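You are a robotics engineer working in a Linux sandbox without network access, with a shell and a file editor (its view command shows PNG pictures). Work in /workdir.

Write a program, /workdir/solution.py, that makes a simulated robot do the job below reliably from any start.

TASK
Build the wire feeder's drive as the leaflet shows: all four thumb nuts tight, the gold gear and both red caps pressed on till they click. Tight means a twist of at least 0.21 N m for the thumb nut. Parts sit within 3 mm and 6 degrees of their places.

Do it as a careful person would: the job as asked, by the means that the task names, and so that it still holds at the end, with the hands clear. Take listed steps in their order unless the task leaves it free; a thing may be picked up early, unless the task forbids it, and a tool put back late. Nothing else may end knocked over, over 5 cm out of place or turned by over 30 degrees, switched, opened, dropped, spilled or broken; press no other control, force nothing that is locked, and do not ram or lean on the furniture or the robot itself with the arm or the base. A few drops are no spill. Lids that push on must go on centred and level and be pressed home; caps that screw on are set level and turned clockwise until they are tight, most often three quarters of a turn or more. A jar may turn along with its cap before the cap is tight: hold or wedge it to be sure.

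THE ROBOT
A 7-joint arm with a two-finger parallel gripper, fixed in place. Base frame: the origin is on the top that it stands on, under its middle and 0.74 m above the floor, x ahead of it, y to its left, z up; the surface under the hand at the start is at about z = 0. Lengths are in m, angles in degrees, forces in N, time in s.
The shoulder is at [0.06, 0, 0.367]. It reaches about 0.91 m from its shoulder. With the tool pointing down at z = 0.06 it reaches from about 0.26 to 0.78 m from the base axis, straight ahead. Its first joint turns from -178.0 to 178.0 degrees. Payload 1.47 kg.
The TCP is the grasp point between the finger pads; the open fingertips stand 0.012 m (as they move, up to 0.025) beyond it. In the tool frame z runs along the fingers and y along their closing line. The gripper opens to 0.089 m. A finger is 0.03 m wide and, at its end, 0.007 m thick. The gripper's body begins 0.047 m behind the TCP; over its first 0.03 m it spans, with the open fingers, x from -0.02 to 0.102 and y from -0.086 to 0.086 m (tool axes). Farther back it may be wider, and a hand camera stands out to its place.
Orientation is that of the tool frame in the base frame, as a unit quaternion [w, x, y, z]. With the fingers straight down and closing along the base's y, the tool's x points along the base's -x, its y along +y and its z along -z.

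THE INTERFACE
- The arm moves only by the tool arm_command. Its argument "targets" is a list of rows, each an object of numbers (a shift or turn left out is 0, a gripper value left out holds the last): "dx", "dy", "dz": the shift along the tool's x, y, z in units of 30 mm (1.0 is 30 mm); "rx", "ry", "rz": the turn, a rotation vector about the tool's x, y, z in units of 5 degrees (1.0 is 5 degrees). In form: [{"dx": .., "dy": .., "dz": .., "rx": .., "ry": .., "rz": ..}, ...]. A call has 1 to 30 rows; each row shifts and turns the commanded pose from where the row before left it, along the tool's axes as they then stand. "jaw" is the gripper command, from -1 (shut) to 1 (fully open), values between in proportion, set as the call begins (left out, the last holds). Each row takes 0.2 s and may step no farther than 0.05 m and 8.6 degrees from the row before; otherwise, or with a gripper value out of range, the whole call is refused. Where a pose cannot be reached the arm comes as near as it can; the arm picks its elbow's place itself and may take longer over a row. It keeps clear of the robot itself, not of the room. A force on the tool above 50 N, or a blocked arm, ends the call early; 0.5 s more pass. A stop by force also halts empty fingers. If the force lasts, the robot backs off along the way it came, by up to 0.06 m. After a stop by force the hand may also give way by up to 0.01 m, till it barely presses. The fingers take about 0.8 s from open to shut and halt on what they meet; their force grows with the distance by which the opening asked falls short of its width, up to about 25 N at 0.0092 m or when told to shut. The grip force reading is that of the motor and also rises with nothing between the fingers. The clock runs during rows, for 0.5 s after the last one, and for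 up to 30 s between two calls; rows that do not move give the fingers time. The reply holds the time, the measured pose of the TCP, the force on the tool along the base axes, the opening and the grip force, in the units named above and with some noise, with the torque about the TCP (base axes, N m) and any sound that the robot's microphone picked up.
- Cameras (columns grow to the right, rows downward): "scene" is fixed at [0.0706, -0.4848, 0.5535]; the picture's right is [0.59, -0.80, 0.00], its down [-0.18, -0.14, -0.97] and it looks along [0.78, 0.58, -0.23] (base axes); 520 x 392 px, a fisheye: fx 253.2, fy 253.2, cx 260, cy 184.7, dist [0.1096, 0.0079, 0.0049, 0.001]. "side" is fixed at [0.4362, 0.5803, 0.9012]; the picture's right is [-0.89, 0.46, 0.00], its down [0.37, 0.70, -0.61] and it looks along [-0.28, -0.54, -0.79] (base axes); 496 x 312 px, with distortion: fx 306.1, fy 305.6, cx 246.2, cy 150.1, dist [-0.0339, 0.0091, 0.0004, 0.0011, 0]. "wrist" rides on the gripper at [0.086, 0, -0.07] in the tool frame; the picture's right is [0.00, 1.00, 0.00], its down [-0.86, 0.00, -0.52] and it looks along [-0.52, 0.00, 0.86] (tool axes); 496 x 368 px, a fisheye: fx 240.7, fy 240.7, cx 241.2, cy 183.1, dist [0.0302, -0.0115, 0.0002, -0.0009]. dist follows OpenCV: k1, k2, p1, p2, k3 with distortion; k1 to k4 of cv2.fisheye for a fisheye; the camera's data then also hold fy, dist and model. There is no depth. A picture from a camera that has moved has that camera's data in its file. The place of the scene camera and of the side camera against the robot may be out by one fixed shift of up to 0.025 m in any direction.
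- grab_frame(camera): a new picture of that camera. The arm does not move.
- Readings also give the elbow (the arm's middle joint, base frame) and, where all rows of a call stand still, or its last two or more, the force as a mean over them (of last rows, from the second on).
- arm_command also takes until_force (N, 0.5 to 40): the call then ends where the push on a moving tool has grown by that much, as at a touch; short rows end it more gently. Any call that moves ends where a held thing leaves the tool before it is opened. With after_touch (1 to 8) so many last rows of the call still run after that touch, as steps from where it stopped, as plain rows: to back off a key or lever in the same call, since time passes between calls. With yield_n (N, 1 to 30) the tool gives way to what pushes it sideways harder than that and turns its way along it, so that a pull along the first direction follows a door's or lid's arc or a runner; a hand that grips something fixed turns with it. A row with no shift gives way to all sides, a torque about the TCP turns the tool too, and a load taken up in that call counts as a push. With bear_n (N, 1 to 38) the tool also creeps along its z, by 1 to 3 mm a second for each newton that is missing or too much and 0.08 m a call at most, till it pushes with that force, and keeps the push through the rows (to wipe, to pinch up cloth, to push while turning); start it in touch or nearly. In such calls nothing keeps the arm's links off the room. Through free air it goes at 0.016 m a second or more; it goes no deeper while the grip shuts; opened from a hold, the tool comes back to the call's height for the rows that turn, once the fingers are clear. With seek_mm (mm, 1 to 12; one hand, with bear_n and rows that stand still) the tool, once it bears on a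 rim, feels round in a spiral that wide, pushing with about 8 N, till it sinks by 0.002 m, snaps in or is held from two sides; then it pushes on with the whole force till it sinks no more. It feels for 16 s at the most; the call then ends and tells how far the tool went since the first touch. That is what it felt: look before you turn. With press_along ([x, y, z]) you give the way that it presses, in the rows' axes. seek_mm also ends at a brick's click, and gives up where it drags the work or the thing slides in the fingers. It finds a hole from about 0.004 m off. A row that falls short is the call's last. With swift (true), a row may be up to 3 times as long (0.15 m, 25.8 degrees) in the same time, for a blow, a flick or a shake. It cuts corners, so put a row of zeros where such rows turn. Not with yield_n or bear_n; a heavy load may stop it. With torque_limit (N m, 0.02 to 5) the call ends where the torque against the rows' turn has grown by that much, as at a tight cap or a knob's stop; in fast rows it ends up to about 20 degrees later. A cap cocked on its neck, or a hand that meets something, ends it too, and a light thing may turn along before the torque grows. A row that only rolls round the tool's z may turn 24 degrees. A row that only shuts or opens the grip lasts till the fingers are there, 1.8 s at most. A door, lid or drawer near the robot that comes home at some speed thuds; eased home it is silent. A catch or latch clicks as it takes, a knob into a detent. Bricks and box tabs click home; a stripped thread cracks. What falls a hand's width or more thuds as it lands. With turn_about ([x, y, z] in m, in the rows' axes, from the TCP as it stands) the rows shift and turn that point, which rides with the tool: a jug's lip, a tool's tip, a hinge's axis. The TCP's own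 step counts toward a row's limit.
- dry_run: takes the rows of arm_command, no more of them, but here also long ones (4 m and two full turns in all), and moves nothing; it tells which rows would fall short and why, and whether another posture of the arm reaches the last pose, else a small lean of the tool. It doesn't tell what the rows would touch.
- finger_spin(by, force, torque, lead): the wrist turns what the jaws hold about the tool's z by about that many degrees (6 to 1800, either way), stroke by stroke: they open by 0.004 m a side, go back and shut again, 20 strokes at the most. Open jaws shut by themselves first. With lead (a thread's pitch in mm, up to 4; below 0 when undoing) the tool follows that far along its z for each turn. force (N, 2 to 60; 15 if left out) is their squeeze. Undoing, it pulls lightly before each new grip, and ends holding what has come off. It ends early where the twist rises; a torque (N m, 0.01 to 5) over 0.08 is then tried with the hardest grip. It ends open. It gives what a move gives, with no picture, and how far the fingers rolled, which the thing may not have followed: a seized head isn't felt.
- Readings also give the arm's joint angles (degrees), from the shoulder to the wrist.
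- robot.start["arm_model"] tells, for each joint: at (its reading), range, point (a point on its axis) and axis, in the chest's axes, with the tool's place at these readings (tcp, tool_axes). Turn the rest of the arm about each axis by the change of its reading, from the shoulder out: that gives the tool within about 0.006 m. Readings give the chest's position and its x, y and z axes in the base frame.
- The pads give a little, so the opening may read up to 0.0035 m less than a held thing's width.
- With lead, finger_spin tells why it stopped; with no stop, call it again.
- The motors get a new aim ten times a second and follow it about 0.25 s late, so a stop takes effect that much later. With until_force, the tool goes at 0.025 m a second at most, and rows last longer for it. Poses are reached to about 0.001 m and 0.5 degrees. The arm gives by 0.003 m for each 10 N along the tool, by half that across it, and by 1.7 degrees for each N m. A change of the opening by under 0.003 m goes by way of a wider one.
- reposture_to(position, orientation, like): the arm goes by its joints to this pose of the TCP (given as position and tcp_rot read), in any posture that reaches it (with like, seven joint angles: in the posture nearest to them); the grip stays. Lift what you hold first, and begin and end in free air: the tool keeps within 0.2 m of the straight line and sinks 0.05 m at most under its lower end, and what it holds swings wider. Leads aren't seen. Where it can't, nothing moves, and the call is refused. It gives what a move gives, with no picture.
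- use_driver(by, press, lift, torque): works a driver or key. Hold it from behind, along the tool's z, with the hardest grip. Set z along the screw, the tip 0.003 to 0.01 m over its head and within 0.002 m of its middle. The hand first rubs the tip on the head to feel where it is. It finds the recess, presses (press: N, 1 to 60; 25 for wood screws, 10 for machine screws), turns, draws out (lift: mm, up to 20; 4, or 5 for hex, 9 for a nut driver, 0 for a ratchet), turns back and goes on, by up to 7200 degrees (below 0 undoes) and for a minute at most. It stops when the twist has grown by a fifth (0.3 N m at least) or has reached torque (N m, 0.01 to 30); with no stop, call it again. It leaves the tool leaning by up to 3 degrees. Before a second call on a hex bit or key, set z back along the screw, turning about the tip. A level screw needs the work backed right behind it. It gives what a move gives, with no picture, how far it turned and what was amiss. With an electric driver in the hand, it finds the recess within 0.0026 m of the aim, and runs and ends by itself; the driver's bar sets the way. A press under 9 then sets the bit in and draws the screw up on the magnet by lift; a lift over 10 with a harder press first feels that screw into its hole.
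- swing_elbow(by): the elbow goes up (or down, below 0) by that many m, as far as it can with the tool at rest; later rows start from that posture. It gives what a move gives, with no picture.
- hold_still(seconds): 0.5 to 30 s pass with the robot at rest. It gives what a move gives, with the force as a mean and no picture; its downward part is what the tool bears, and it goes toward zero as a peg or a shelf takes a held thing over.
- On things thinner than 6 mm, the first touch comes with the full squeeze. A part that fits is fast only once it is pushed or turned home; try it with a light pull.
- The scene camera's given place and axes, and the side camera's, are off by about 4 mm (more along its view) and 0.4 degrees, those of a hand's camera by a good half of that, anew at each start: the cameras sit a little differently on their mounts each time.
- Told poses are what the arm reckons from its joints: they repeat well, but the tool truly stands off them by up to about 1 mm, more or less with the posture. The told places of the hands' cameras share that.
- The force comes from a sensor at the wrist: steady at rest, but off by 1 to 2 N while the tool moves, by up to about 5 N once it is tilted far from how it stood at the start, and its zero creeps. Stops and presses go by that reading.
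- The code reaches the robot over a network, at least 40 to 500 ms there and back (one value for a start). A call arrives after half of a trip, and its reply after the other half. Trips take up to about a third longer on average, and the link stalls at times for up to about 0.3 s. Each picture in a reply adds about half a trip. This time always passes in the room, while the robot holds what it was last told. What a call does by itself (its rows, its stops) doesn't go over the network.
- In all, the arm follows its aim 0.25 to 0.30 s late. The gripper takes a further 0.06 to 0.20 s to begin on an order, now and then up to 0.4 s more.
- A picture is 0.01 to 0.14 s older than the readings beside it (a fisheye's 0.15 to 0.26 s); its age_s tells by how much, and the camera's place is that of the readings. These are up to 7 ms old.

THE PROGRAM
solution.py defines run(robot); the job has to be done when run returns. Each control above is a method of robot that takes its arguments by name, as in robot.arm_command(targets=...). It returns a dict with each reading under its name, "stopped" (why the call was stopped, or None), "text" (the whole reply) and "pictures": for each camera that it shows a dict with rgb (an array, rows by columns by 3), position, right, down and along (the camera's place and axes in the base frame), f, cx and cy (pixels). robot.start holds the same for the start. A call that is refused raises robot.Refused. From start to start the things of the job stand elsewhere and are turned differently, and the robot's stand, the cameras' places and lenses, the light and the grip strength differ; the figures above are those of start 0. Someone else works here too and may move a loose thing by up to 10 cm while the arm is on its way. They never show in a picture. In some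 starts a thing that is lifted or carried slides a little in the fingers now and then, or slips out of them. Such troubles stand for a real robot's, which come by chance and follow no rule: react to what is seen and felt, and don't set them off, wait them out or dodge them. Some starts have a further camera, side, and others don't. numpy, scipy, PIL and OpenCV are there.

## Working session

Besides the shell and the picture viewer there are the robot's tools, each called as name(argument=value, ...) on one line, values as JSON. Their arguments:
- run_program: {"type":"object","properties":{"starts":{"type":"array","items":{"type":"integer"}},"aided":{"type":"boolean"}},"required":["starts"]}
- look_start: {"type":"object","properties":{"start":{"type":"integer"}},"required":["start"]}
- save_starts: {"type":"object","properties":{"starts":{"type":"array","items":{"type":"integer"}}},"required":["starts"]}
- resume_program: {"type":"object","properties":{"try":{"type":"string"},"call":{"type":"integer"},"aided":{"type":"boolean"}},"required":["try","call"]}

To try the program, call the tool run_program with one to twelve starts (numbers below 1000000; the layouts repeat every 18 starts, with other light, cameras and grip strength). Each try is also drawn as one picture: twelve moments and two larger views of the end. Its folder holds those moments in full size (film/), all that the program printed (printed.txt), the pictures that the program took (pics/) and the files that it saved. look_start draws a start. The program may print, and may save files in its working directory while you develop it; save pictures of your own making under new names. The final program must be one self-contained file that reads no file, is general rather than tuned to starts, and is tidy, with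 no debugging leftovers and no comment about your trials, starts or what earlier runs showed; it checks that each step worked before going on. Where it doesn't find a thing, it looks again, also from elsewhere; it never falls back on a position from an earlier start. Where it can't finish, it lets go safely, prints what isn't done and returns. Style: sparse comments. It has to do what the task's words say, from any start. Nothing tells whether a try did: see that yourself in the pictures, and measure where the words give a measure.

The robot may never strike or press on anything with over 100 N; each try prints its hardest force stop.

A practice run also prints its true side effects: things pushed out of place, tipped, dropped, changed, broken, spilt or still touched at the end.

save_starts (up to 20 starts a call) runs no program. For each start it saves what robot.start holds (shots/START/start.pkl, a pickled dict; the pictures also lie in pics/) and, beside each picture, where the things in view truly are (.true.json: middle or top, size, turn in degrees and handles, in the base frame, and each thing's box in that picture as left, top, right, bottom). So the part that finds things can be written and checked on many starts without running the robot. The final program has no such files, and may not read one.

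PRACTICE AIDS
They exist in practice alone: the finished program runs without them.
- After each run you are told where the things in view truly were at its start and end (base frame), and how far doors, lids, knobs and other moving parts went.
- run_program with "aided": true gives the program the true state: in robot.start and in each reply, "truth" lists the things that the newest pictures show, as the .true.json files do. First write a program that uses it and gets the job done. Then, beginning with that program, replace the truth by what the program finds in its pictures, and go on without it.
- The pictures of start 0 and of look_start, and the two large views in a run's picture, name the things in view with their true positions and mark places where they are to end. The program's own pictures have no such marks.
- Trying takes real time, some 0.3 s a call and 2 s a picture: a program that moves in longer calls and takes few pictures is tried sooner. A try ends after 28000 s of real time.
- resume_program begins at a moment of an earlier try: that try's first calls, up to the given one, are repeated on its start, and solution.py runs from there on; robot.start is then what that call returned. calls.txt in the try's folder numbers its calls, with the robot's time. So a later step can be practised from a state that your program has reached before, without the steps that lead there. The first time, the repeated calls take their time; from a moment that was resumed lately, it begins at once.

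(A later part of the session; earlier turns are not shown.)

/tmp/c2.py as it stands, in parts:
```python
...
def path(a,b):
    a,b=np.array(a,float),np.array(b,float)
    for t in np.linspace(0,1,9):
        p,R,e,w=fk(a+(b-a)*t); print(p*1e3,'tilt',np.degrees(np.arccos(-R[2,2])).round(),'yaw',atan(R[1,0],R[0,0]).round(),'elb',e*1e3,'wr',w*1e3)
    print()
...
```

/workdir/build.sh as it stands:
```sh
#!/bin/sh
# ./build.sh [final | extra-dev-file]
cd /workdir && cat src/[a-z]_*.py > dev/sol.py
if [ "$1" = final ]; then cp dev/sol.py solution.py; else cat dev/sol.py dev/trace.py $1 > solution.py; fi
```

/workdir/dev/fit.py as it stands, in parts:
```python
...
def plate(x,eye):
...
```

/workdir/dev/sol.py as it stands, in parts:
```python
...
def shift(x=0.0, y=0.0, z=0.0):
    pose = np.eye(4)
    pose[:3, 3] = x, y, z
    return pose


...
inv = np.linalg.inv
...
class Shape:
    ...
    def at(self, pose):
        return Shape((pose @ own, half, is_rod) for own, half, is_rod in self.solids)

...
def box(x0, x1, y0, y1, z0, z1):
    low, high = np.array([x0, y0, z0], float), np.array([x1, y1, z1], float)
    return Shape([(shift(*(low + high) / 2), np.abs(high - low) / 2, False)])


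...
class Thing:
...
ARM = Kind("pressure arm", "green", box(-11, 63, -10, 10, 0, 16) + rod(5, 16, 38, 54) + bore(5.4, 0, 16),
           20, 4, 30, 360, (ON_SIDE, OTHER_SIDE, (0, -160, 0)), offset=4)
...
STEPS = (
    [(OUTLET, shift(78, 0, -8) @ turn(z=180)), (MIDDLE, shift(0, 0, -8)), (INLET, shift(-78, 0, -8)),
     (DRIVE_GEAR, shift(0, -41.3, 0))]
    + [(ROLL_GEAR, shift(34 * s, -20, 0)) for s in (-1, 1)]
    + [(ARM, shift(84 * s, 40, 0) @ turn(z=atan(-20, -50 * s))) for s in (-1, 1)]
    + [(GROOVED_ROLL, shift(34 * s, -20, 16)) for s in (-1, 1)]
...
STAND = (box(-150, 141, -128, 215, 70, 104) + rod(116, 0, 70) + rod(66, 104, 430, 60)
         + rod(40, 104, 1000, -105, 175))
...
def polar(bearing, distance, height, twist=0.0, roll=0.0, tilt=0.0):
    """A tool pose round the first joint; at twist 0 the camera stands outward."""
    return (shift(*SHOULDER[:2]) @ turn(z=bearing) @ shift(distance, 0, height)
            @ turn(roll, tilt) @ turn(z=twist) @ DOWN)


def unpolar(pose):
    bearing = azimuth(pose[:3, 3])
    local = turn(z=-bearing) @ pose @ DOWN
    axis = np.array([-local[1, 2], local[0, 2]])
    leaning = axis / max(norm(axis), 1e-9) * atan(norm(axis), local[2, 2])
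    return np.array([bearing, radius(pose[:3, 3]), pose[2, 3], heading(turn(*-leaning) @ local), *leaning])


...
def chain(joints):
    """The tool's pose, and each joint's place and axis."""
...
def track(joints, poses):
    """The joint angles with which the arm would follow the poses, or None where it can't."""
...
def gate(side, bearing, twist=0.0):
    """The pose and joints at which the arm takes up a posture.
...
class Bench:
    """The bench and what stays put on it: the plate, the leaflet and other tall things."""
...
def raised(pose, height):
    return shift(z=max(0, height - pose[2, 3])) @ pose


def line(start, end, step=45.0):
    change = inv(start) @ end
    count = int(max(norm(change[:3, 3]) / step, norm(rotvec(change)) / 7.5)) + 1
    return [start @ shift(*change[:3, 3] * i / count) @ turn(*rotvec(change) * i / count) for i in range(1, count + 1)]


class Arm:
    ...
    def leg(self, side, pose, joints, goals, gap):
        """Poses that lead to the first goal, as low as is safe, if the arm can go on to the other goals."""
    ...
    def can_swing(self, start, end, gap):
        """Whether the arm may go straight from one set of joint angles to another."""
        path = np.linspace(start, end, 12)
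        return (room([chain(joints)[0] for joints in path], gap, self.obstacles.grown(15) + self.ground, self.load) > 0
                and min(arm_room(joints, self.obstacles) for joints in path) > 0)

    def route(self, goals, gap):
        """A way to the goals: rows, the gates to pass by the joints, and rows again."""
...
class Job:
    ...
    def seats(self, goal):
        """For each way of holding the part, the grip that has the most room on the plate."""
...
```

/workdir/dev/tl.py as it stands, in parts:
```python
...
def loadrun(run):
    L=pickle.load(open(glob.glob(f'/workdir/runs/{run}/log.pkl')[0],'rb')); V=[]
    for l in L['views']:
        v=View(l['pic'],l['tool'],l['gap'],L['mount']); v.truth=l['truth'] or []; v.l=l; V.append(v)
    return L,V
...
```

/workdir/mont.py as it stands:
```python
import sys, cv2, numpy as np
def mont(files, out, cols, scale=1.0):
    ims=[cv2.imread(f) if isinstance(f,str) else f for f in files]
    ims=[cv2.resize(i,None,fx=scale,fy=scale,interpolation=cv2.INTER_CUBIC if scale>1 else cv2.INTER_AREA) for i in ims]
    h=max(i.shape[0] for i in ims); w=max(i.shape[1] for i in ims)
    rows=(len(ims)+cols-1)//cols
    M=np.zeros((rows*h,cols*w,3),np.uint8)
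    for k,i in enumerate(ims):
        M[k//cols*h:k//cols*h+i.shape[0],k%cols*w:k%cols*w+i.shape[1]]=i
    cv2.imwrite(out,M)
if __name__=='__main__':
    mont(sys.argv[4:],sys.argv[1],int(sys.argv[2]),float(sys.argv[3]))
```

```bash
cd /workdir && cat src/d_view.py src/e_scene.py src/f_find.py
```

```text
# ---------------------------------------------------------------- pictures

def blur(image, sigma):
    return cv2.GaussianBlur(image.astype(np.float32), (0, 0), sigma)


def disc(size):
    return cv2.getStructuringElement(cv2.MORPH_ELLIPSE, (2 * int(round(size)) + 1,) * 2)


def sample(image, pixels):
    pixels = np.asarray(pixels, np.float32)
    if pixels.ndim == 2:
        return cv2.remap(image, pixels[None], None, cv2.INTER_LINEAR)[0]
    return cv2.remap(image, pixels, None, cv2.INTER_LINEAR)


class View:
    """A picture of the wrist camera; mount corrects the camera's told pose."""

    def __init__(self, picture, tool, gap, mount):
        self.rgb = np.asarray(picture["rgb"])
        self.focal = np.array([picture["f"], picture.get("fy", picture["f"])])
        self.centre = np.array([picture["cx"], picture["cy"]])
        self.distortion = np.r_[np.asarray(picture["dist"])[3::-1], 1]
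        left, _, right = np.linalg.svd(np.array([picture["right"], picture["down"], picture["along"]]).T)
        self.told = shift(*1000 * np.asarray(picture["position"]))
        self.told[:3, :3] = left @ right
        self.tool, self.mount = tool, mount
        self.hand = gripper(gap).at(tool)
        self.smooth = blur(self.rgb, 0.7)
        self.log = np.log(self.smooth + 10)
        red, green, blue = np.moveaxis(self.log, 2, 0)
        self.tint = np.dstack([red - blue, green - (red + blue) / 2, (red + green + blue) / 3])
        self.pixels = np.dstack(np.meshgrid(np.arange(self.rgb.shape[1]), np.arange(self.rgb.shape[0])))
        self.lit = (norm((self.pixels - self.centre) / self.focal) < 0.98).astype(np.float32)

    @property
    def pose(self):
        return self.told @ self.mount

    @property
    def eye(self):
        return self.pose[:3, 3]

    def lens(self, points):
        off_axis = np.hypot(points[..., 0], points[..., 1]) + 1e-9
        angle = np.arctan2(off_axis, points[..., 2])
        bent = angle * np.polyval(self.distortion, np.minimum(angle, 1.5) ** 2)
        return points[..., :2] * (bent / off_axis)[..., None] * self.focal + self.centre

    def project(self, points):
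        return self.lens(apply(inv(self.pose), points))

    def rays(self, pixels):
        flat = (pixels - self.centre) / self.focal
        angle = bent = norm(flat)[..., None] + 1e-9
        for _ in range(4):
            angle = bent / np.polyval(self.distortion, angle ** 2)
        return np.concatenate([flat * np.sin(angle) / bent, np.cos(angle)], -1) @ self.pose[:3, :3].T

    def unblocked(self, shape):
        """A mask of the pixels that see past the hand and the shape."""
        coarse = self.pixels[::3, ::3] + 1
        far = self.eye + 3000 * self.rays(coarse).reshape(-1, 3)
        hidden = (self.hand + shape).hides(self.eye, far).reshape(coarse.shape[:2])
        hidden = np.kron(hidden, np.ones((3, 3), np.uint8))[:self.lit.shape[0], :self.lit.shape[1]]
        return self.lit * (cv2.dilate(hidden, disc(1)) == 0)

    def outline(self, shape, pose, screen, spacing=4.0):
        """The shape's edges, in its own frame, that this picture shows past the screen."""
        eye = apply(inv(pose), self.eye)
        step = 2 ** round(np.log2(spacing * norm(eye) / self.focal[0]))
        edges = shape.edges(step, eye)
        edges = edges[~shape.core.hides(eye, edges[:, :3])]
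        points = apply(pose, edges[:, :3])
        return edges[(sample(self.lit, self.project(points)) > 0.99) & ~(self.hand + screen).hides(self.eye, points)]

    def trace(self, edges, to_camera, reach):
        """Looks across each edge for the picture's own: its pixel, normal and a weight."""
        pixels = self.lens(apply(to_camera, edges[:, :3]))
        along = self.lens(apply(to_camera, edges[:, :3] + 0.1 * edges[:, 3:])) - pixels
        along /= norm(along)[:, None] + 1e-9
        normals = along[:, ::-1] * [-1, 1]
        offsets = np.arange(-reach - 1, reach + 1.1, 0.5)
        line = pixels[:, None] + normals[:, None] * offsets[:, None]
        profile = sum(sample(self.smooth, line + k * along[:, None]) for k in (-1, 0, 1)) / 3
        slope = norm(profile[:, 2:] - profile[:, :-2]) / (profile.mean((1, 2))[:, None] + 25)
        before, here, after = slope[:, :-2], slope[:, 1:-1], slope[:, 2:]
        peaks = here * (here >= before) * (here >= after)
        best = np.arange(len(peaks)), (peaks * np.exp(-(offsets[2:-2] / reach) ** 2)).argmax(1)
        fine = 0.25 * (before - after)[best] / np.minimum((before - 2 * here + after)[best], -1e-6)
        found = pixels + normals * (offsets[2:-2][best[1]] + np.clip(fine, -0.25, 0.25))[:, None]
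        return found, normals, ramp(peaks[best], 0.025, 0.09)


def fit(views, shape, model, spread, reaches, screen=Shape()):
    """Fits a shape's edges. model(x, view) is its pose in the view's camera; x is near zero, within spread.

    Returns x and the share of the edges that the pictures confirm.
    """
    spread = np.asarray(spread, float)
    x, support = np.zeros(len(spread)), 0.0
    for reach in reaches:
        traces = []
        for view in views:
            edges = view.outline(shape, view.pose @ model(x, view), screen)
            if len(edges):
                traces.append((view, edges[:, :3], *view.trace(edges, model(x, view), reach)))
        if sum(len(t[1]) for t in traces) < 10:
            return x, 0.0

        def misfit(values):
            return np.concatenate([((view.lens(apply(model(values, view), points)) - found) * normals).sum(1)
                                   for view, points, found, normals, _ in traces])

        strength, error = np.concatenate([t[4] for t in traces]), misfit(x)
        slopes = np.array([misfit(x + 0.01 * unit) - error for unit in np.eye(len(x))]).T / 0.01
        for scale in (reach, reach / 2, reach / 4, reach / 4):
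            weighted = slopes.T * strength / (1 + (error / scale) ** 2)
            change = -np.linalg.solve(weighted @ slopes + np.diag(spread ** -2), weighted @ error + x / spread ** 2)
            x, error = x + change, error + slopes @ change
        support = np.mean(strength * ramp(np.abs(error), 1.5, 0.5))
    return x, support


def fit_flat(views, shape, pose, reaches, screen=Shape(), spread=(10, 10, 10)):
    """Fits a shape that may slide and turn on a level surface."""
    def slid(x):
        return shift(*pose[:2, 3] + x[:2]) @ turn(z=x[2]) @ shift(*-pose[:2, 3]) @ pose

    x, support = fit(views, shape, lambda x, view: inv(view.pose) @ slid(x), spread, reaches, screen)
    return slid(x), support


class Grid:
    """A square, level grid of points."""

    def __init__(self, centre, half, cell):
        self.cell, self.count = cell, int(half / cell)
        self.corner = np.asarray(centre[:2]) - self.count * cell
        steps = np.arange(2 * self.count + 1) * cell
        x, y = np.meshgrid(self.corner[0] + steps, self.corner[1] + steps)
        self.height = centre[2]
        self.points = np.dstack([x, y, np.full(x.shape, self.height)])

    def cells(self, points, eye):
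        """Where the points appear on the grid from the eye, as column and row."""
        flat = eye[:2] + (points[:, :2] - eye[:2]) * (eye[2] - self.height) / (eye[2] - points[:, 2:])
        return (flat - self.corner) / self.cell

    def blend(self, views, layers, masks):
        """The mean of the views' layers on the grid, favouring steep views, and its weight."""
        total = weights = 0
        for view, layer, mask in zip(views, layers, masks):
            pixels = view.project(self.points)
            weight = (sample(mask, pixels) > 0.99) * ((view.eye[2] - self.height) / norm(self.points - view.eye)) ** 6
            total, weights = total + (sample(layer, pixels).T * weight.T).T, weights + weight
        return (total.T / (weights.T + 1e-6)).T.astype(np.float32), weights


# ---------------------------------------------------------------- the bench

def bench_tint(views):
    """The bench is the bluest large surface in reach."""
    tints = np.vstack([view.tint[view.unblocked(STAND) > 0][::20] for view in views])
    tint = np.median(tints[tints[:, 0] < np.percentile(tints[:, 0], 20)], 0)
    for _ in range(5):
        tint = tints[(np.abs(tints - tint) < [0.08, 0.03, 0.6]).all(1)].mean(0)
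    return tint


def against_bench(view, tint, mask):
    """Each pixel's tint less that of the bench round it."""
    small, usable = view.tint[::4, ::4], mask[::4, ::4]
    ground = tint
    for tolerance in ([0.09, 0.03, 0.7], [0.06, 0.02, 0.4], [0.05, 0.02, 0.3]):
        weight = usable * (np.abs(small - ground) < tolerance).all(2)
        ground = (blur(small * weight[..., None], 7) + 0.002 * tint) / (blur(weight, 7) + 0.002)[..., None]
    return view.tint - cv2.resize(ground.astype(np.float32), view.tint.shape[1::-1])


def unlike_bench(difference):
    warm, green, light = np.moveaxis(difference, 2, 0)
    return np.maximum.reduce([ramp(warm - 1.5 * np.minimum(green, 0), 0.05, 0.14), ramp(np.abs(green), 0.04, 0.1),
                              ramp(-warm, 0.15, 0.3), ramp(light, 0.2, 0.4)])


def best_match(grid, layer, patches):
    """The pose on the grid at which weighted rectangles (x0, x1, y0, y1, weight) gather the most of the layer."""
    around = Grid((0, 0, 0), 1.3 * np.abs(np.array(patches)[:, :4]).max(), grid.cell).points
    best = -np.inf, None
    for yaw in range(0, 360, 4):
        x, y, _ = np.moveaxis(apply(turn(z=-yaw), around), 2, 0)
        areas = [((x > x0) & (x < x1) & (y > y0) & (y < y1), weight) for x0, x1, y0, y1, weight in patches]
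        kernel = sum(area * weight / area.sum() for area, weight in areas)
        _, score, _, (column, row) = cv2.minMaxLoc(cv2.filter2D(layer, -1, kernel, borderType=cv2.BORDER_CONSTANT))
        if score > best[0]:
            best = score, shift(*grid.points[row, column]) @ turn(z=yaw)
    return best


class Bench:
    """The bench and what stays put on it: the plate, the leaflet and other tall things."""

    def __init__(self, views):
        self.tint = bench_tint(views)
        masks = [view.unblocked(STAND.grown(5)) for view in views]
        differences = [against_bench(view, self.tint, mask) for view, mask in zip(views, masks)]
        unlike = [unlike_bench(difference) for difference in differences]
        grid = self.grid = Grid((*SHOULDER[:2], 0), 1100, 5)
        covered, weight = grid.blend(views, unlike, masks)
        bare = cv2.morphologyEx(np.uint8((covered < 0.7) & (weight > 0)), cv2.MORPH_OPEN, disc(4))
        _, labels, stats, _ = cv2.connectedComponentsWithStats(bare)
        hull = cv2.convexHull(cv2.findNonZero(np.uint8(labels == 1 + stats[1:, cv2.CC_STAT_AREA].argmax())))
        top = cv2.fillConvexPoly(np.zeros_like(bare), hull, 1)
        self.margins = grid.cell * cv2.distanceTransform(top, cv2.DIST_L2, 3)
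        self.spots = grid.points[::4, ::4][grid.cell * cv2.distanceTransform(bare * top, cv2.DIST_L2, 3)[::4, ::4] > 35]

        raised = Grid((*SHOULDER[:2], PLATE_HEIGHT), 1100, 5)
        bright, _ = raised.blend(views, [np.clip(d[..., 2], -0.4, 0.25) for d in differences], masks)
        _, plate = best_match(raised, np.where(top, bright, 0.15), [
            (-105, 105, -72, 62, 1), (-125, -105, -72, 62, -0.25), (105, 125, -72, 62, -0.25),
            (-105, 105, -92, -72, -0.25), (-105, 105, 62, 82, -0.25), (-18, 18, 65, 120, -0.1)])
        self.plate, self.plate_support = fit_flat(views, PLATE, plate, (6, 4, 3, 2), STAND)

        covered, _ = grid.blend(views, unlike, [view.unblocked(STAND + self.housing.grown(5)) for view in views])
        _, leaflet = best_match(grid, np.where(top, covered, 0.5), [
            (-212, 212, 0, 50, 1), (-212, 212, -30, 0, -0.6), (-290, -230, -10, 30, -0.2), (230, 290, -10, 30, -0.2)])
        self.leaflet, self.leaflet_support = fit_flat(views, LEAFLET, leaflet, (20, 12, 8, 5, 3), STAND, (40, 40, 10))

        self.tall = LEAFLET.at(self.leaflet) + box(-212, 212, 60, 280, 0, 110).at(self.leaflet)
        covered, _ = grid.blend(views, unlike, [view.unblocked(self.fixed.grown(12)) for view in views])
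        depth = grid.cell * cv2.distanceTransform(np.uint8((covered > 0.85) & (self.margins > 15)), cv2.DIST_L2, 5)
        while depth.max() > 45:
            point, size = grid.points[np.unravel_index(depth.argmax(), depth.shape)], depth.max()
            self.tall += rod(size + 14, 0, 60, *point[:2]) + rod(size, 60, 160, *point[:2])
            depth[norm(grid.points - point) + depth < size + 25] = 0

    @property
    def housing(self):
        return (HOUSING + STUDS).at(self.plate)

    @property
    def fixed(self):
        return STAND + self.housing + self.tall

    def margin(self, points):
        """How far the points lie inside the bench's edge."""
        return sample(self.margins, (np.asarray(points)[..., :2] - self.grid.corner) / self.grid.cell)


# ---------------------------------------------------------------- finding parts

PLAUSIBLE, SURE = 0.36, 0.58


class Sight:
    """A view sorted into the colours of the parts."""

    def __init__(self, view, tint, screen):
        self.view, self.screen = view, screen
        self.mask = view.unblocked(screen)
        difference = against_bench(view, tint, self.mask)
        warm, green, self.light = np.moveaxis(difference, 2, 0).copy()
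        self.unlike = unlike_bench(difference)
        self.contrast = np.exp(self.light / 2)[..., None] * np.dstack([warm, 2 * green, 1 - np.exp(-self.light / 2)])
        self.layers = {"yellow": ramp(green, 0.03, 0.09) * ramp(warm - green, 0.2, 0.32),
                       "green": ramp(green, 0.06, 0.18) * ramp(warm - green, 0.15, 0.05),
                       "red": ramp(-green, 0.1, 0.22) * ramp(warm, 0.3, 0.5),
                       "blue": ramp(-warm, 0.15, 0.35)}
        coloured = cv2.dilate(np.maximum.reduce(list(self.layers.values())), disc(1))
        grey = np.maximum(self.unlike, ramp(-self.light, 0.7, 1.1)) * (1 - coloured)
        self.layers["black"] = grey * ramp(self.light, 0.2, 0.05)
        metal, creamy = grey * (0.4 + 0.6 * ramp(self.light, -0.4, -0.1)), ramp(blur(green, 1.5), -0.014, 0.002)
        self.layers["steel"] = metal * (1 - 0.4 * creamy)
        self.layers["white"] = metal * (0.6 + 0.4 * creamy)

    def pixel_size(self, point):
        return norm(point - self.view.eye) / self.view.focal[0]

    def seen(self, points):
        return sample(self.mask, self.view.project(points)).mean()

    def worth(self, point):
        steepness = self.view.eye[2] / norm(point - self.view.eye)
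        return self.seen(Grid(point, 25, 5).points) ** 3 * steepness / self.pixel_size(point)


class Patch:
    """A sight round a point, laid flat, on which poses are rated at many shifts at once."""

    def __init__(self, sight, grid, colour):
        self.eye, self.grid = sight.view.eye, grid
        pixels = sight.view.project(grid.points)
        mask = sample(sight.mask, pixels)
        own = sample(sight.layers[colour], pixels)
        self.inside = mask * (2 * own - 1)
        self.outside = mask * (1 - own - np.maximum(own, sample(sight.unlike, pixels)))
        self.mask, self.light, self.contrast = mask, sample(sight.light, pixels), sample(sight.contrast, pixels)
        self.softness = np.hypot(1.1 * sight.pixel_size(grid.points[grid.count, grid.count]) / grid.cell, 0.5)
        down, right = np.gradient(blur(sample(sight.view.log, pixels), 0.8), axis=(0, 1))
        slopes = np.array([norm(right * np.sin(a) - down * np.cos(a)) for a in np.arange(8) * np.pi / 8])
        slopes = np.maximum(slopes - 0.5 * np.roll(slopes, 4, 0), 0)
        self.edges = (mask * slopes / (slopes + 0.06) + 0.3 * (1 - mask)).astype(np.float32)

    def rate(self, shape, pose, reach):
        """How well the colour and the edges agree, for each shift of up to reach cells."""
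        def gather(image, *index):
            windows = np.lib.stride_tricks.sliding_window_view(image, (2 * reach + 1,) * 2, (-2, -1))
            rows, columns = (np.clip(i - reach, 0, windows.shape[-3] - 1) for i in index[-2:])
            return windows[(*index[:-2], rows, columns)].sum(0) / max(len(rows), 1)

        def spread_over(area):
            rows, columns = np.nonzero(area)
            chosen = (np.arange(min(120, len(rows))) * 0.618034 % 1 * len(rows)).astype(int)
            return rows[chosen], columns[chosen]

        eye = apply(inv(pose), self.eye)
        body, hole = np.zeros((2, *self.inside.shape), np.uint8)
        for (own, half, _), corners in zip(shape.solids, shape.corners):
            hull = cv2.convexHull(np.int32(16 * self.grid.cells(apply(pose, corners), self.eye)))
            is_hole = half[2] == 0 and not shape.core.hides(eye, [own[:3, 3]])[0]
            cv2.fillConvexPoly(hole if is_hole else body, hull, 1, shift=4)
        inside = spread_over(cv2.erode(body, disc(1)) > hole)
        ring = spread_over(cv2.dilate(body, disc(1 + 4 / self.grid.cell)) > body)
        colour = gather(self.inside, *inside) + gather(self.outside, *ring)
        if hole.any():
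            colour -= 0.5 * ramp(gather(self.light, *inside) - gather(self.light, *spread_over(hole)), 0.1, -0.1)

        edges = shape.edges(4, eye)
        edges = edges[~shape.core.hides(eye, edges[:, :3])]
        cells = self.grid.cells(apply(pose, edges[:, :3]), self.eye)
        along = self.grid.cells(apply(pose, edges[:, :3] + edges[:, 3:]), self.eye) - cells
        bins = np.rint(atan(along[:, 1], along[:, 0]) / 22.5).astype(int) % 8
        return colour / 2, gather(self.edges, bins, *np.rint(cells.T[::-1]).astype(int))

    def explain(self, kind, pose):
        """The share of the contrast in and round its silhouette that the part accounts for."""
        cells = self.grid.cells(apply(pose, kind.corners), self.eye)[:, ::-1]
        window = tuple(slice(max(0, int(low) - 6), max(9, int(high) + 8)) for low, high in zip(cells.min(0), cells.max(0)))
        points = self.grid.points[window]
        layers = kind.shape.at(pose).paint(self.eye, points.reshape(-1, 3)).reshape(-1, *points.shape[:2])
        layers[-1] *= kind is ARM
        used = cv2.dilate(layers[0], disc(6 / self.grid.cell)) * self.mask[window] > 0.99
        if used.sum() < 40:
            return 0.0
        shadow = blur(layers[0], 4 / self.grid.cell) * (1 - layers[0])
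        mix = np.array([blur(layer, self.softness)[used] for layer in (*layers, shadow, 1 - layers[0])]).T
        seen = blur(self.contrast[window], 0.5)[used]
        rest = seen - mix @ np.linalg.solve(mix.T @ mix + 0.5 * np.eye(len(mix.T)), mix.T @ seen)
        return 1 - np.sqrt((rest.var(0).sum() + 3e-4) / (seen.var(0).sum() + 3e-4))


def identify(sights, point, kinds, fallen=(), known=(), floor=0.0):
    """The part, of those kinds, that best explains the pictures near a point."""
    sights = sorted(sights, key=lambda sight: -sight.worth(point))[:3]
    sights = [sight for sight in sights if sight.worth(point) >= 0.4 * sights[0].worth(point)]
    pixel = sights[0].pixel_size(point)
    grid = Grid(point, 85, np.clip(0.7 * pixel, 1.2, 2))
    reach = int(20 / grid.cell)
    patches = {colour: [Patch(sight, grid, colour) for sight in sights] for colour in {kind.colour for kind in kinds}}

    def rating(kind, pose, cells):
        return np.mean([patch.rate(kind.shape, pose, cells) for patch in patches[kind.colour]], 0)

    def belief(guess):
        return (guess.score - 0.05 * max(1, pixel) * (lean(guess.pose) > 10)
                + max((thing.lead for thing in known if thing.matches(guess)), default=0))

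    guesses = []
    for kind in kinds:
        for rest in ((0, 0, 0), *(kind.tipped if kind in fallen else ())):
            best = {}
            for yaw in range(0, 360 if any(rest) and rest != ON_HEAD else kind.period or 1, 6 if kind is ARM else 12):
                pose = shift(*point[:2], floor) @ turn(z=yaw) @ kind.resting(turn(*rest))
                _, score, _, cell = cv2.minMaxLoc(rating(kind, pose, reach).sum(0))
                if score > best.get(yaw // 90, Thing(kind, pose, -9)).score:
                    best[yaw // 90] = Thing(kind, shift(*(np.array(cell) - reach) * grid.cell) @ pose, score)
            guesses += best.values()
    guesses.sort(key=lambda guess: 0.2 * (lean(guess.pose) > 10) - guess.score)
    guesses = [guess for guess in guesses[:12] if guess.score > guesses[0].score - 0.35]
    screen = sights[0].screen.near(point, 150)
    for guess in guesses:
        guess.pose, _ = fit_flat([s.view for s in sights], guess.kind.shape, guess.pose, (3, 2, 2), screen)
        explained = np.mean([patch.explain(guess.kind, guess.pose) for patch in patches[guess.kind.colour]])
        guess.score = rating(guess.kind, guess.pose, 0).ravel() @ (0.27, 0.2) + 0.53 * explained
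    best = max(guesses, key=belief)
    rival = max((belief(guess) for guess in guesses if not best.matches(guess)), default=0)
    return replace(best, lead=min(belief(best) - rival, 0.1) / max(1, pixel) ** 2)


def find_parts(sights, bench, centre, reach, fallen=(), known=()):
    """The parts on the bench within reach of the centre."""
    grid = Grid((*centre[:2], 14), reach + 40, 4)
    colours = list(sights[0].layers)
    layers, _ = grid.blend([s.view for s in sights], [np.dstack(list(s.layers.values())) for s in sights],
                           [s.mask for s in sights])
    wanted = (bench.margin(grid.points) > 12) & (norm(grid.points[..., :2] - centre[:2]) < reach)
    seeds = []
    for family in (["red"], ["green"], ["blue"], ["yellow"], ["black", "steel", "white"]):
        strength = blur(layers[..., [colours.index(colour) for colour in family]].max(2), 2)
        peaks = wanted & (strength > 0.3) & (strength >= cv2.dilate(strength, disc(4)))
        seeds += [(family, point) for point in grid.points[peaks][np.argsort(-strength[peaks])[:40]]]
    found = []
    for family, point in seeds:
        eye = max(sights, key=lambda sight: sight.worth(point)).view.eye
        if union(thing.shape for thing in found if thing.score > SURE).grown(2).hides(eye, [2 * point - eye])[0]:
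            continue
        thing = identify(sights, point, [kind for kind in KINDS if kind.colour in family], fallen, known)
        rivals = [other for other in found if other.shape.distance([thing.middle])[0] < 4]
        if (thing.score > max([PLAUSIBLE] + [other.score for other in rivals])
                and max(sight.seen(thing.corners) for sight in sights) > 0.6):
            found = [other for other in found if other not in rivals] + [thing]
    return found


def find_load(sight, load):
    """How far a held part sits from where it should, across the fingers and along them."""
    view, kind = sight.view, load.kind
    patch = Patch(sight, Grid(apply(view.tool, load.middle), 85, 1.0), kind.colour)

    def fitted(start, spread):
        def slid(x):
            return view.tool @ shift(x[0], 0, start + x[1]) @ load.pose

        x, support = fit([view], kind.shape, lambda x, _: inv(view.pose) @ slid(x), spread, (4, 2, 2))
        return np.sum(patch.rate(kind.shape, slid(x), 0)) + support, x[0], start + x[1]

    slides = [fitted(start, (0.001, 2)) for start in (-6, 4, 8, 12, 16)]
    return max([fitted(0, (2, 0.001))] + [slide for slide in slides if abs(slide[2]) > 3])[1:]
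```

```bash
cd /workdir && cat dev/mock.py dev/t3.py; cat dev/tl.py; head -30 runs/018_start19/out.txt | cut -c1-200
```

```text
from tl import *
import sol,traceback
from multiprocessing import Pool
np.set_printoptions(precision=0)
B=pickle.load(open('dev/bench.pkl','rb'))
class Robot:
    class Refused(Exception): pass
    def __init__(s):
        s.aim=polar(0,400,300); s.q=track([0,-5,0,115,0,70,0],[s.aim])[-1]; s.gap=88.8; s.t=0; s.w=0; s.rep=0; s.start=s.reply()
    def reply(s):
        x,y,z,w=Rotation.from_matrix(s.aim[:3,:3]).as_quat()
        return {'position':s.aim[:3,3]/1000,'tcp_rot':[w,x,y,z],'joint angles':s.q,'finger_gap':s.gap/1000,'wrist_torque':[0,0,0],'force':[0,0,0],'stopped':None,'text':''}
    def arm_command(s,targets,jaw=None,**k):
        assert 1<=len(targets)<=30
        if jaw is not None: s.gap=max((jaw+1)*44.4,s.w)
        for r in targets:
            d=np.array([r['dx'],r['dy'],r['dz']])*30; a=np.array([r['rx'],r['ry'],r['rz']])*5
            assert norm(d)<50 and norm(a)<(8.6 if d.any() or a[:2].any() else 24),r
            s.aim=s.aim@shift(*d)@turn(*a); L=sol.LIMITS; sol.LIMITS=L+[-7,5]; p=track(s.q,[s.aim]); sol.LIMITS=L; s.t+=0.2
            if p is None: raise Exception(f'cannot follow {unpolar(s.aim)} {s.q}')
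            s.q=p[-1]
        s.t+=0.7; return s.reply()
    def reposture_to(s,position,orientation,like):
        P=np.array([chain(q)[0][:3,3] for q in np.linspace(s.q,like,15)])
        sink=min(P[0,2],P[-1,2])-P[:,2].min(); dev=norm(P-np.linspace(P[0],P[-1],15)).max()
        if sink>36 or dev>190: s.log.append(f'   reposture sink {sink:.0f} dev {dev:.0f} {s.q} {np.array(like)}')
        s.q=np.array(like); s.aim=chain(s.q)[0]; s.t+=4; s.rep+=1; return s.reply()
def one(n):
    cv2.setNumThreads(1)
    r=Robot(); job=Job(r); arm=job.arm; b=job.bench=B[n][0]; log=r.log=[]
    T=alltruth(n); job.loose=T+[t for t in (Thing(NAME[a],p,s) for a,p,s in B[n][1]) if t.score>.5 and min(norm(t.middle-o.middle) for o in T)>25]
    arm.obstacles=STAND+b.tall; arm.ground=box(-999,999,-999,999,-99,40)+box(-115,115,-82,126,-99,45).at(b.plate)
    job.look=lambda c,reach:[t for t in job.loose if norm(t.middle-c)<reach]
    bg=job.best_grip
    def best_grip(t,seats):
        g=bg(t,seats); r.w=g.width if g else 0
        if not g or g.seat is None: log.append(f'   {t.kind.name} r={radius(t.middle):.0f} {t.middle} '+(f'slanted {unpolar(g.tool)}' if g else 'NO GRIP'))
        return g
    job.best_grip=best_grip; go=arm.go
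    def go2(goal,gap=None,then=()):
        if time.process_time()-t0>40: raise Exception("cpu")
        try: go(goal,gap,then)
        except Trouble: pickle.dump((arm.aim,arm.joints,arm.gap,arm.load and (arm.load.kind.name,arm.load.pose),goal,then),open(f"/tmp/fail{n}.pkl","wb")); log.append(f'   go {unpolar(arm.aim)} {arm.joints} -> {unpolar(goal)} load {arm.load and arm.load.kind.name} room {room([arm.aim],arm.gap,arm.obstacles,arm.load):.0f} {room([goal],max(gap or 0,arm.gap),arm.obstacles,arm.load):.0f}'); raise
    arm.go=go2
    def line_up(seat):
        goal=seat@inv(arm.load.pose); arm.go(shift(z=arm.load.kind.travel+HOVER)@goal,then=[goal]); 
        if 0: log.append(f'{arm.load.kind.name} {unpolar(goal)[:4]} {arm.joints} room {room([goal],arm.width+7,job.standing):.1f} yaw {heading(inv(b.plate)@goal):.0f} t={r.t:.0f}')
        return goal
    job.line_up=line_up; job.insert=arm.move; S=[]
    def screw(g): arm.move(g); S.append(arm.roll_room(1)-arm.roll_room(-1)); arm.roll(arm.roll_room(1),0); arm.roll(-90,0)
    job.screw=screw; sol.print=lambda *a:log.append('   '+' '.join(a)); t0=time.process_time()
    try:
        for kind,place in STEPS:
            if not any(t.kind is kind for t in job.loose): log.append('   (none known) '+kind.name); job.built.append(Thing(kind,b.plate@place)); continue
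            if not job.persist(lambda _:job.install(Thing(kind,b.plate@place)),3): log.append('   FAILED '+kind.name); job.built.append(Thing(kind,b.plate@place)); arm.load=None
    except Exception: log.append(traceback.format_exc()[-100:])
    return '\n'.join([f'layout {n} sim {r.t:.0f} cpu {time.process_time()-t0:.0f} repostures {r.rep} strokes {S}']+list(dict.fromkeys(log)))
with Pool(2) as p:
    for o in p.imap(one,[int(a) for a in sys.argv[1:]] or range(18)): print(o,flush=True)
def DEV(job):
    arm = job.arm; job.survey(400)
    job.install(Thing(ARM, job.bench.plate @ STEPS[6][1]))
    T = [1000 * np.array(t['centre']) for v in _VIEWS for t in v['truth'] if t['name'] == 'thumb nut']
    job.loose = [t for t in job.loose if t.kind is not NUT or min(norm(t.middle - c) for c in T) < 10]
    goal = Thing(NUT, job.bench.plate @ STEPS[12][1])
    def yaw(tag):
        arm.look(); print(tag, 'hand %.1f Tz %.2f' % (heading(arm.pose), arm.twist), [(t['yaw'], t['foot_top_z'][0]) for t in arm.robot.truth if t['name'] == 'thumb nut' and t['centre'][2] > 0.05])
    old = job.tighten
    def tighten():
        yaw('snug'); r = old(); yaw('tight')
        arm.roll(max(arm.roll_room(-1), -90), 35); arm.grip(0); yaw('regrip'); out = []
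        for i in range(16):
            o = arm.robot.arm_command(targets=[row(turn(z=1.5))]); arm.read(o); out.append((round(float(heading(arm.pose)), 1), arm.twist, o.get('heard') or ''))
            if i % 2: yaw('step')
            if abs(arm.twist) > 0.7: break
        print(out)
        return r
    job.tighten = tighten
    job.install(goal)
import sys; sys.path[:0]=['/workdir/dev','/workdir']
from sol import *
import pickle,glob,time
from mont import mont
np.set_printoptions(suppress=True,precision=2,linewidth=200)
def toview(l,mount=np.eye(4)):
    T=shift(*1000*l['p']); T[:3,:3]=l['R']
    v=View(l['pic'],T,l.get('gap',88.8),mount); v.truth=l['o'].get('truth',[]); v.tag=l['tag']; return v
def survey(s):
    return [toview(l) for l in pickle.load(open(glob.glob(f'/workdir/runs/00[67]_start{s}/log.pkl')[0],'rb'))]
def draw(view,items,scale=2,screen=Shape()):
    im=cv2.resize(np.ascontiguousarray(view.rgb[...,::-1]),None,fx=scale,fy=scale,interpolation=cv2.INTER_CUBIC)
    for shape,pose,col in items:
        E=view.outline(shape,pose,screen,2.5) if pose is not None else shape.edges(2,view.eye)
        for u,v in view.project(apply(pose if pose is not None else np.eye(4),E[:,:3])):
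            u,v=int((u+.5)*scale),int((v+.5)*scale)
            if 0<=u<im.shape[1] and 0<=v<im.shape[0]: im[v,u]=col; im[v,max(u-1,0)]=col
    return im
NAME={k.name:k for k in KINDS}; NAME['roll cap']=CAP
def truething(t):
    k=NAME[t['name']]; R=turn(z=t['yaw']+(180 if k is OUTLET else 0))
    return Thing(k,shift(*np.array(t['centre'][:2])*1000,t['foot_top_z'][0]*1000)@k.resting(R))
def alltruth(s):
    import json
    T=[]
    for v in survey(s): T+=v.truth
    for g in glob.glob(f'/workdir/shots/{s}/pics/*.true.json'):
        j=json.load(open(g)); T+=j if isinstance(j,list) else j['things']
    out=[]
    for t in T:
        t=truething(t)
        if all(norm(t.middle-o.middle)>10 for o in out): out.append(t)
    return out
def yawof(t): return atan(t.pose[1,0],t.pose[0,0])
def compare(F,T,centre=None,reach=1e9):
    msg=[];E=[];S=[]
    for t in T:
        if centre is not None and norm(t.middle[:2]-centre[:2])>reach: continue
        f=min(F,key=lambda f:norm(f.middle-t.middle),default=None)
        if f is None or norm(f.middle-t.middle)>20: msg.append(f'MISS {t.kind.name} {t.middle[:2].round()}'); continue
        E.append(norm(f.middle-t.middle)); S.append(f.score)
        if f.kind.name!=t.kind.name: msg.append(f'{t.kind.name}->{f.kind.name} {f.score:.2f}')
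        elif t.kind.period:
            e=wrap((yawof(f)-yawof(t))*360/t.kind.period)*t.kind.period/360
            if abs(e)>8: msg.append(f'yaw {t.kind.name} {e:.0f} {f.score:.2f}')
    ex=[f'{f.kind.name} {f.score:.2f}' for f in F if min(norm(f.middle-t.middle) for t in T)>20]
    return 'n=%d/%d err max %.1f score min %.2f med %.2f'%(len(F),len(T),max(E,default=0),min(S,default=0),np.median(S or [0])),msg,'extra',ex
def loadrun(run):
    L=pickle.load(open(glob.glob(f'/workdir/runs/{run}/log.pkl')[0],'rb')); V=[]
    for l in L['views']:
        v=View(l['pic'],l['tool'],l['gap'],L['mount']); v.truth=l['truth'] or []; v.l=l; V.append(v)
    return L,V
def crop(im,view,point,half=40,out=240,scale=1):
    u,v=view.project(np.array([point],float))[0]*scale; h=half*scale*view.focal[0]/norm(view.eye-point)
    M=np.array([[out/2/h,0,out/2-u*out/2/h],[0,out/2/h,out/2-v*out/2/h]]); 
    if im.ndim==2: im=np.dstack([np.uint8(255*np.clip(im,0,1))]*3)
    return cv2.warpAffine(im,M,(out,out),flags=cv2.INTER_CUBIC)
   1.0 #1 arm 2 rz0 {'jaw': 1.0} [ 272.9 -287.4  410.3] F [0.3, -0.4, -0.2] Tz 0.0 gap 88.8/0.1 [-59, -24, 4, 126, 2, 77, 125]   
   4.3 #2 rep 0 rz0  [ 298.1 -321.2  409.8] F [-0.1, -0.2, 0.0] Tz 0.0 gap 88.8/0.1 [-50, -15, -3, 119, -1, 76, 1]   
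   7.0 #3 arm 8 rz33  [  73.6 -399.7  409.7] F [-2.0, 0.3, 0.1] Tz 0.12 gap 88.8/0.1 [-84, -37, -3, 146, -3, 42, 2]   
   8.1 #5 pic 0
  10.4 #6 arm 7 rz-21  [ 222.8 -366.2  411.4] F [0.0, -0.1, 0.0] Tz 0.0 gap 88.8/0.0 [-71, -15, 4, 119, 1, 77, -1]   
  11.5 #8 pic 1
  13.8 #9 arm 7 rz-21  [ 348.  -277.2  410.2] F [-0.5, 0.4, -0.2] Tz 0.01 gap 88.8/0.0 [-58, -37, 12, 146, 12, 43, -9]   
  14.9 #11 pic 2
  17.0 #12 arm 6 rz-21  [ 430.5 -149.9  410.1] F [0.0, -0.3, 0.1] Tz 0.0 gap 88.8/0.2 [-50, -18, 24, 120, 7, 76, -6]   
  18.1 #14 pic 3
  20.6 #15 arm 8 rz-2  [302.9 -88.1 170.5] F [-0.3, -0.1, 0.1] Tz 0.01 gap 88.8/0.1 [-42, -27, 26, 169, 19, 37, -14]   
  22.1 #16 rep 0 rz0  [303.8 -89.2 169.6] F [0.0, -0.1, -0.1] Tz 0.01 gap 88.8/0.0 [-20, -25, 0, 170, 0, 34, 0]   
  24.3 #17 arm 8 rz-19  [460.7   0.4 410.1] F [0.8, 0.8, -0.7] Tz -0.05 gap 88.8/0.0 [-6, -36, 6, 146, 5, 43, -4]   
  25.4 #19 pic 4
  27.7 #20 arm 7 rz-21  [429.9 149.9 411.2] F [0.0, -0.3, 0.0] Tz 0.0 gap 88.8/0.0 [4, -16, 16, 120, 4, 76, -4]   
  28.9 #22 pic 5
  31.1 #23 arm 7 rz-21  [347.3 278.3 410.2] F [2.1, -0.8, -0.1] Tz 0.13 gap 88.8/0.1 [21, -39, 20, 145, 20, 45, -16]   
  32.2 #25 pic 6
  34.3 #26 arm 6 rz-21  [222.7 364.4 410.6] F [-0.1, -0.4, 0.1] Tz 0.0 gap 88.8/0.0 [26, -20, 34, 119, 11, 77, -10]   
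  35.5 #28 pic 7
  37.7 #29 arm 7 rz-21  [ 73.4 400.4 410.2] F [1.4, -0.8, 0.2] Tz 0.11 gap 88.8/0.0 [47, -44, 33, 144, 36, 51, -27]   
  38.9 #31 pic 8
  47.8 #32 arm 19 rz100  [319.9 -74.7 134. ] F [0.0, -0.6, 0.0] Tz 0.01 gap 88.8/0.0 [-24, -13, 10, 169, 6, 24, -4]   
  48.9 #34 pic 9
  52.6 #35 arm 14 rz-100  [319.2 -76.1 134. ] F [-0.1, -0.3, 0.1] Tz 0.0 gap 88.8/0.1 [-9, -13, -9, 169, -5, 23, -97]   
  53.7 #37 pic 10
  60.0 #38 arm 27 rz200  [318.7 -75.6 134.2] F [0.1, -0.3, 0.2] Tz 0.01 gap 88.8/0.0 [-40, -14, 28, 169, 15, 24, 90]   
  61.1 #40 pic 11
  61.1 plate [299.  -66.6  46. ] -135.0 mount [-3.2 -1.  -4.1] [-0.31, 0.03, -0.07]
  61.1 found 2.7s 
```

```bash
cd /workdir && ./build.sh && cat > dev/r1.py <<'EOF'
from tl import *
import sol
np.set_printoptions(precision=0)
L,V=loadrun('018_start19')
b=Bench(V[:9]); b.plate=L['plate']
class R:
    q=np.array([57, 22, -5, 160, 125, 2, -95.]); P=chain(q)[0]
    x,y,z,w=Rotation.from_matrix(P[:3,:3]).as_quat()
    start={'position':P[:3,3]/1000,'tcp_rot':[w,x,y,z],'joint angles':q,'finger_gap':.02,'wrist_torque':[0,0,0]}
    class Refused(Exception): pass
job=Job(R); arm=job.arm; job.bench=b
arm.obstacles=STAND+b.tall; arm.ground=box(-999,999,-999,999,-99,40)+box(-115,115,-82,126,-99,45).at(b.plate)
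print(unpolar(arm.aim), arm.side)
for s in job.seats(Thing(ARM,b.plate@STEPS[6][1])):
    arm.load=Thing(ARM,s.held); goal=s.seat@inv(s.held); goals=[shift(z=44)@goal,goal]
    print(unpolar(goal), bool(arm.route(goals,20)))
    here=unpolar(arm.aim)
    for pose in (raised(arm.aim, 190), polar(here[0], 320, 190, here[3]), raised(arm.aim, 110)):
        e=arm.leg(None,arm.aim,arm.joints,[pose],20); print(' exit',e and track(arm.joints,e)[-1], (track(arm.joints,line(arm.aim,pose,20)) or [None])[-1])
        if e:
            for bb in (0,20,40):
                g=gate(0,bb,30)[1]; path=np.linspace(track(arm.joints,e)[-1],g,12); print('   ',bb,arm.can_swing(path[0],g,20),[int(chain(q)[0][2,3]) for q in path])
EOF
OPENBLAS_NUM_THREADS=1 timeout 100 python3 dev/r1.py
```

```text
[ 32. 189.  28. -10.  -0.   1.] 0
[  -7.  325.   75. -150.    0.    0.] True
 exit [ -78.   22.  124.  156.  151.  -42. -132.] [ -71.   27.  120.  157.  145.  -45. -123.]
    0 True [190, 162, 144, 135, 132, 133, 138, 145, 153, 160, 166, 169]
    20 True [190, 162, 144, 135, 132, 133, 138, 145, 153, 160, 166, 169]
    40 True [190, 162, 144, 135, 132, 133, 138, 145, 153, 160, 166, 169]
 exit [ -28.   28.   74.  130.  142.  -48. -131.] [ -25.   24.   69.  129.  148.  -46. -136.]
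    0 True [190, 174, 174, 181, 191, 198, 202, 202, 197, 189, 179, 169]
    20 True [190, 174, 174, 181, 191, 198, 202, 202, 197, 189, 179, 169]
    40 True [190, 174, 174, 181, 191, 198, 202, 202, 197, 189, 179, 169]
 exit [ -33.   15.   78.  159.  141.  -24. -121.] [ -36.   18.   83.  160.  135.  -25. -113.]
    0 False [110, 104, 106, 112, 121, 131, 140, 149, 156, 161, 166, 169]
    20 True [110, 104, 106, 112, 121, 131, 140, 149, 156, 161, 166, 169]
    40 True [110, 104, 106, 112, 121, 131, 140, 149, 156, 161, 166, 169]
[ -7. 325.  75.  30.  -0.  -0.] True
 exit [ -78.   23.  124.  156.  151.  -42. -131.] [ -71.   27.  120.  157.  145.  -45. -123.]
    0 False [190, 162, 144, 134, 131, 133, 138, 145, 153, 160, 166, 169]
    20 False [190, 162, 144, 134, 131, 133, 138, 145, 153, 160, 166, 169]
    40 True [190, 162, 144, 134, 131, 133, 138, 145, 153, 160, 166, 169]
 exit [ -28.   28.   74.  130.  142.  -48. -131.] [ -25.   24.   69.  129.  148.  -46. -136.]
    0 True [190, 174, 173, 181, 190, 198, 202, 201, 196, 188, 179, 169]
    20 True [190, 174, 173, 181, 190, 198, 202, 201, 196, 188, 179, 169]
    40 True [190, 174, 173, 181, 190, 198, 202, 201, 196, 188, 179, 169]
 exit [ -33.   15.   78.  159.  141.  -24. -120.] [ -36.   18.   83.  160.  135.  -25. -113.]
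    0 False [110, 104, 106, 112, 121, 130, 140, 148, 156, 161, 166, 169]
    20 True [110, 104, 106, 112, 121, 130, 140, 148, 156, 161, 166, 169]
    40 True [110, 104, 106, 112, 121, 130, 140, 148, 156, 161, 166, 169]
```

```bash
cd /workdir && grep -n -B4 -A2 "0.29}" runs/016_start6/out.txt | cut -c1-230 | head -60
```

```text
(no output)
```

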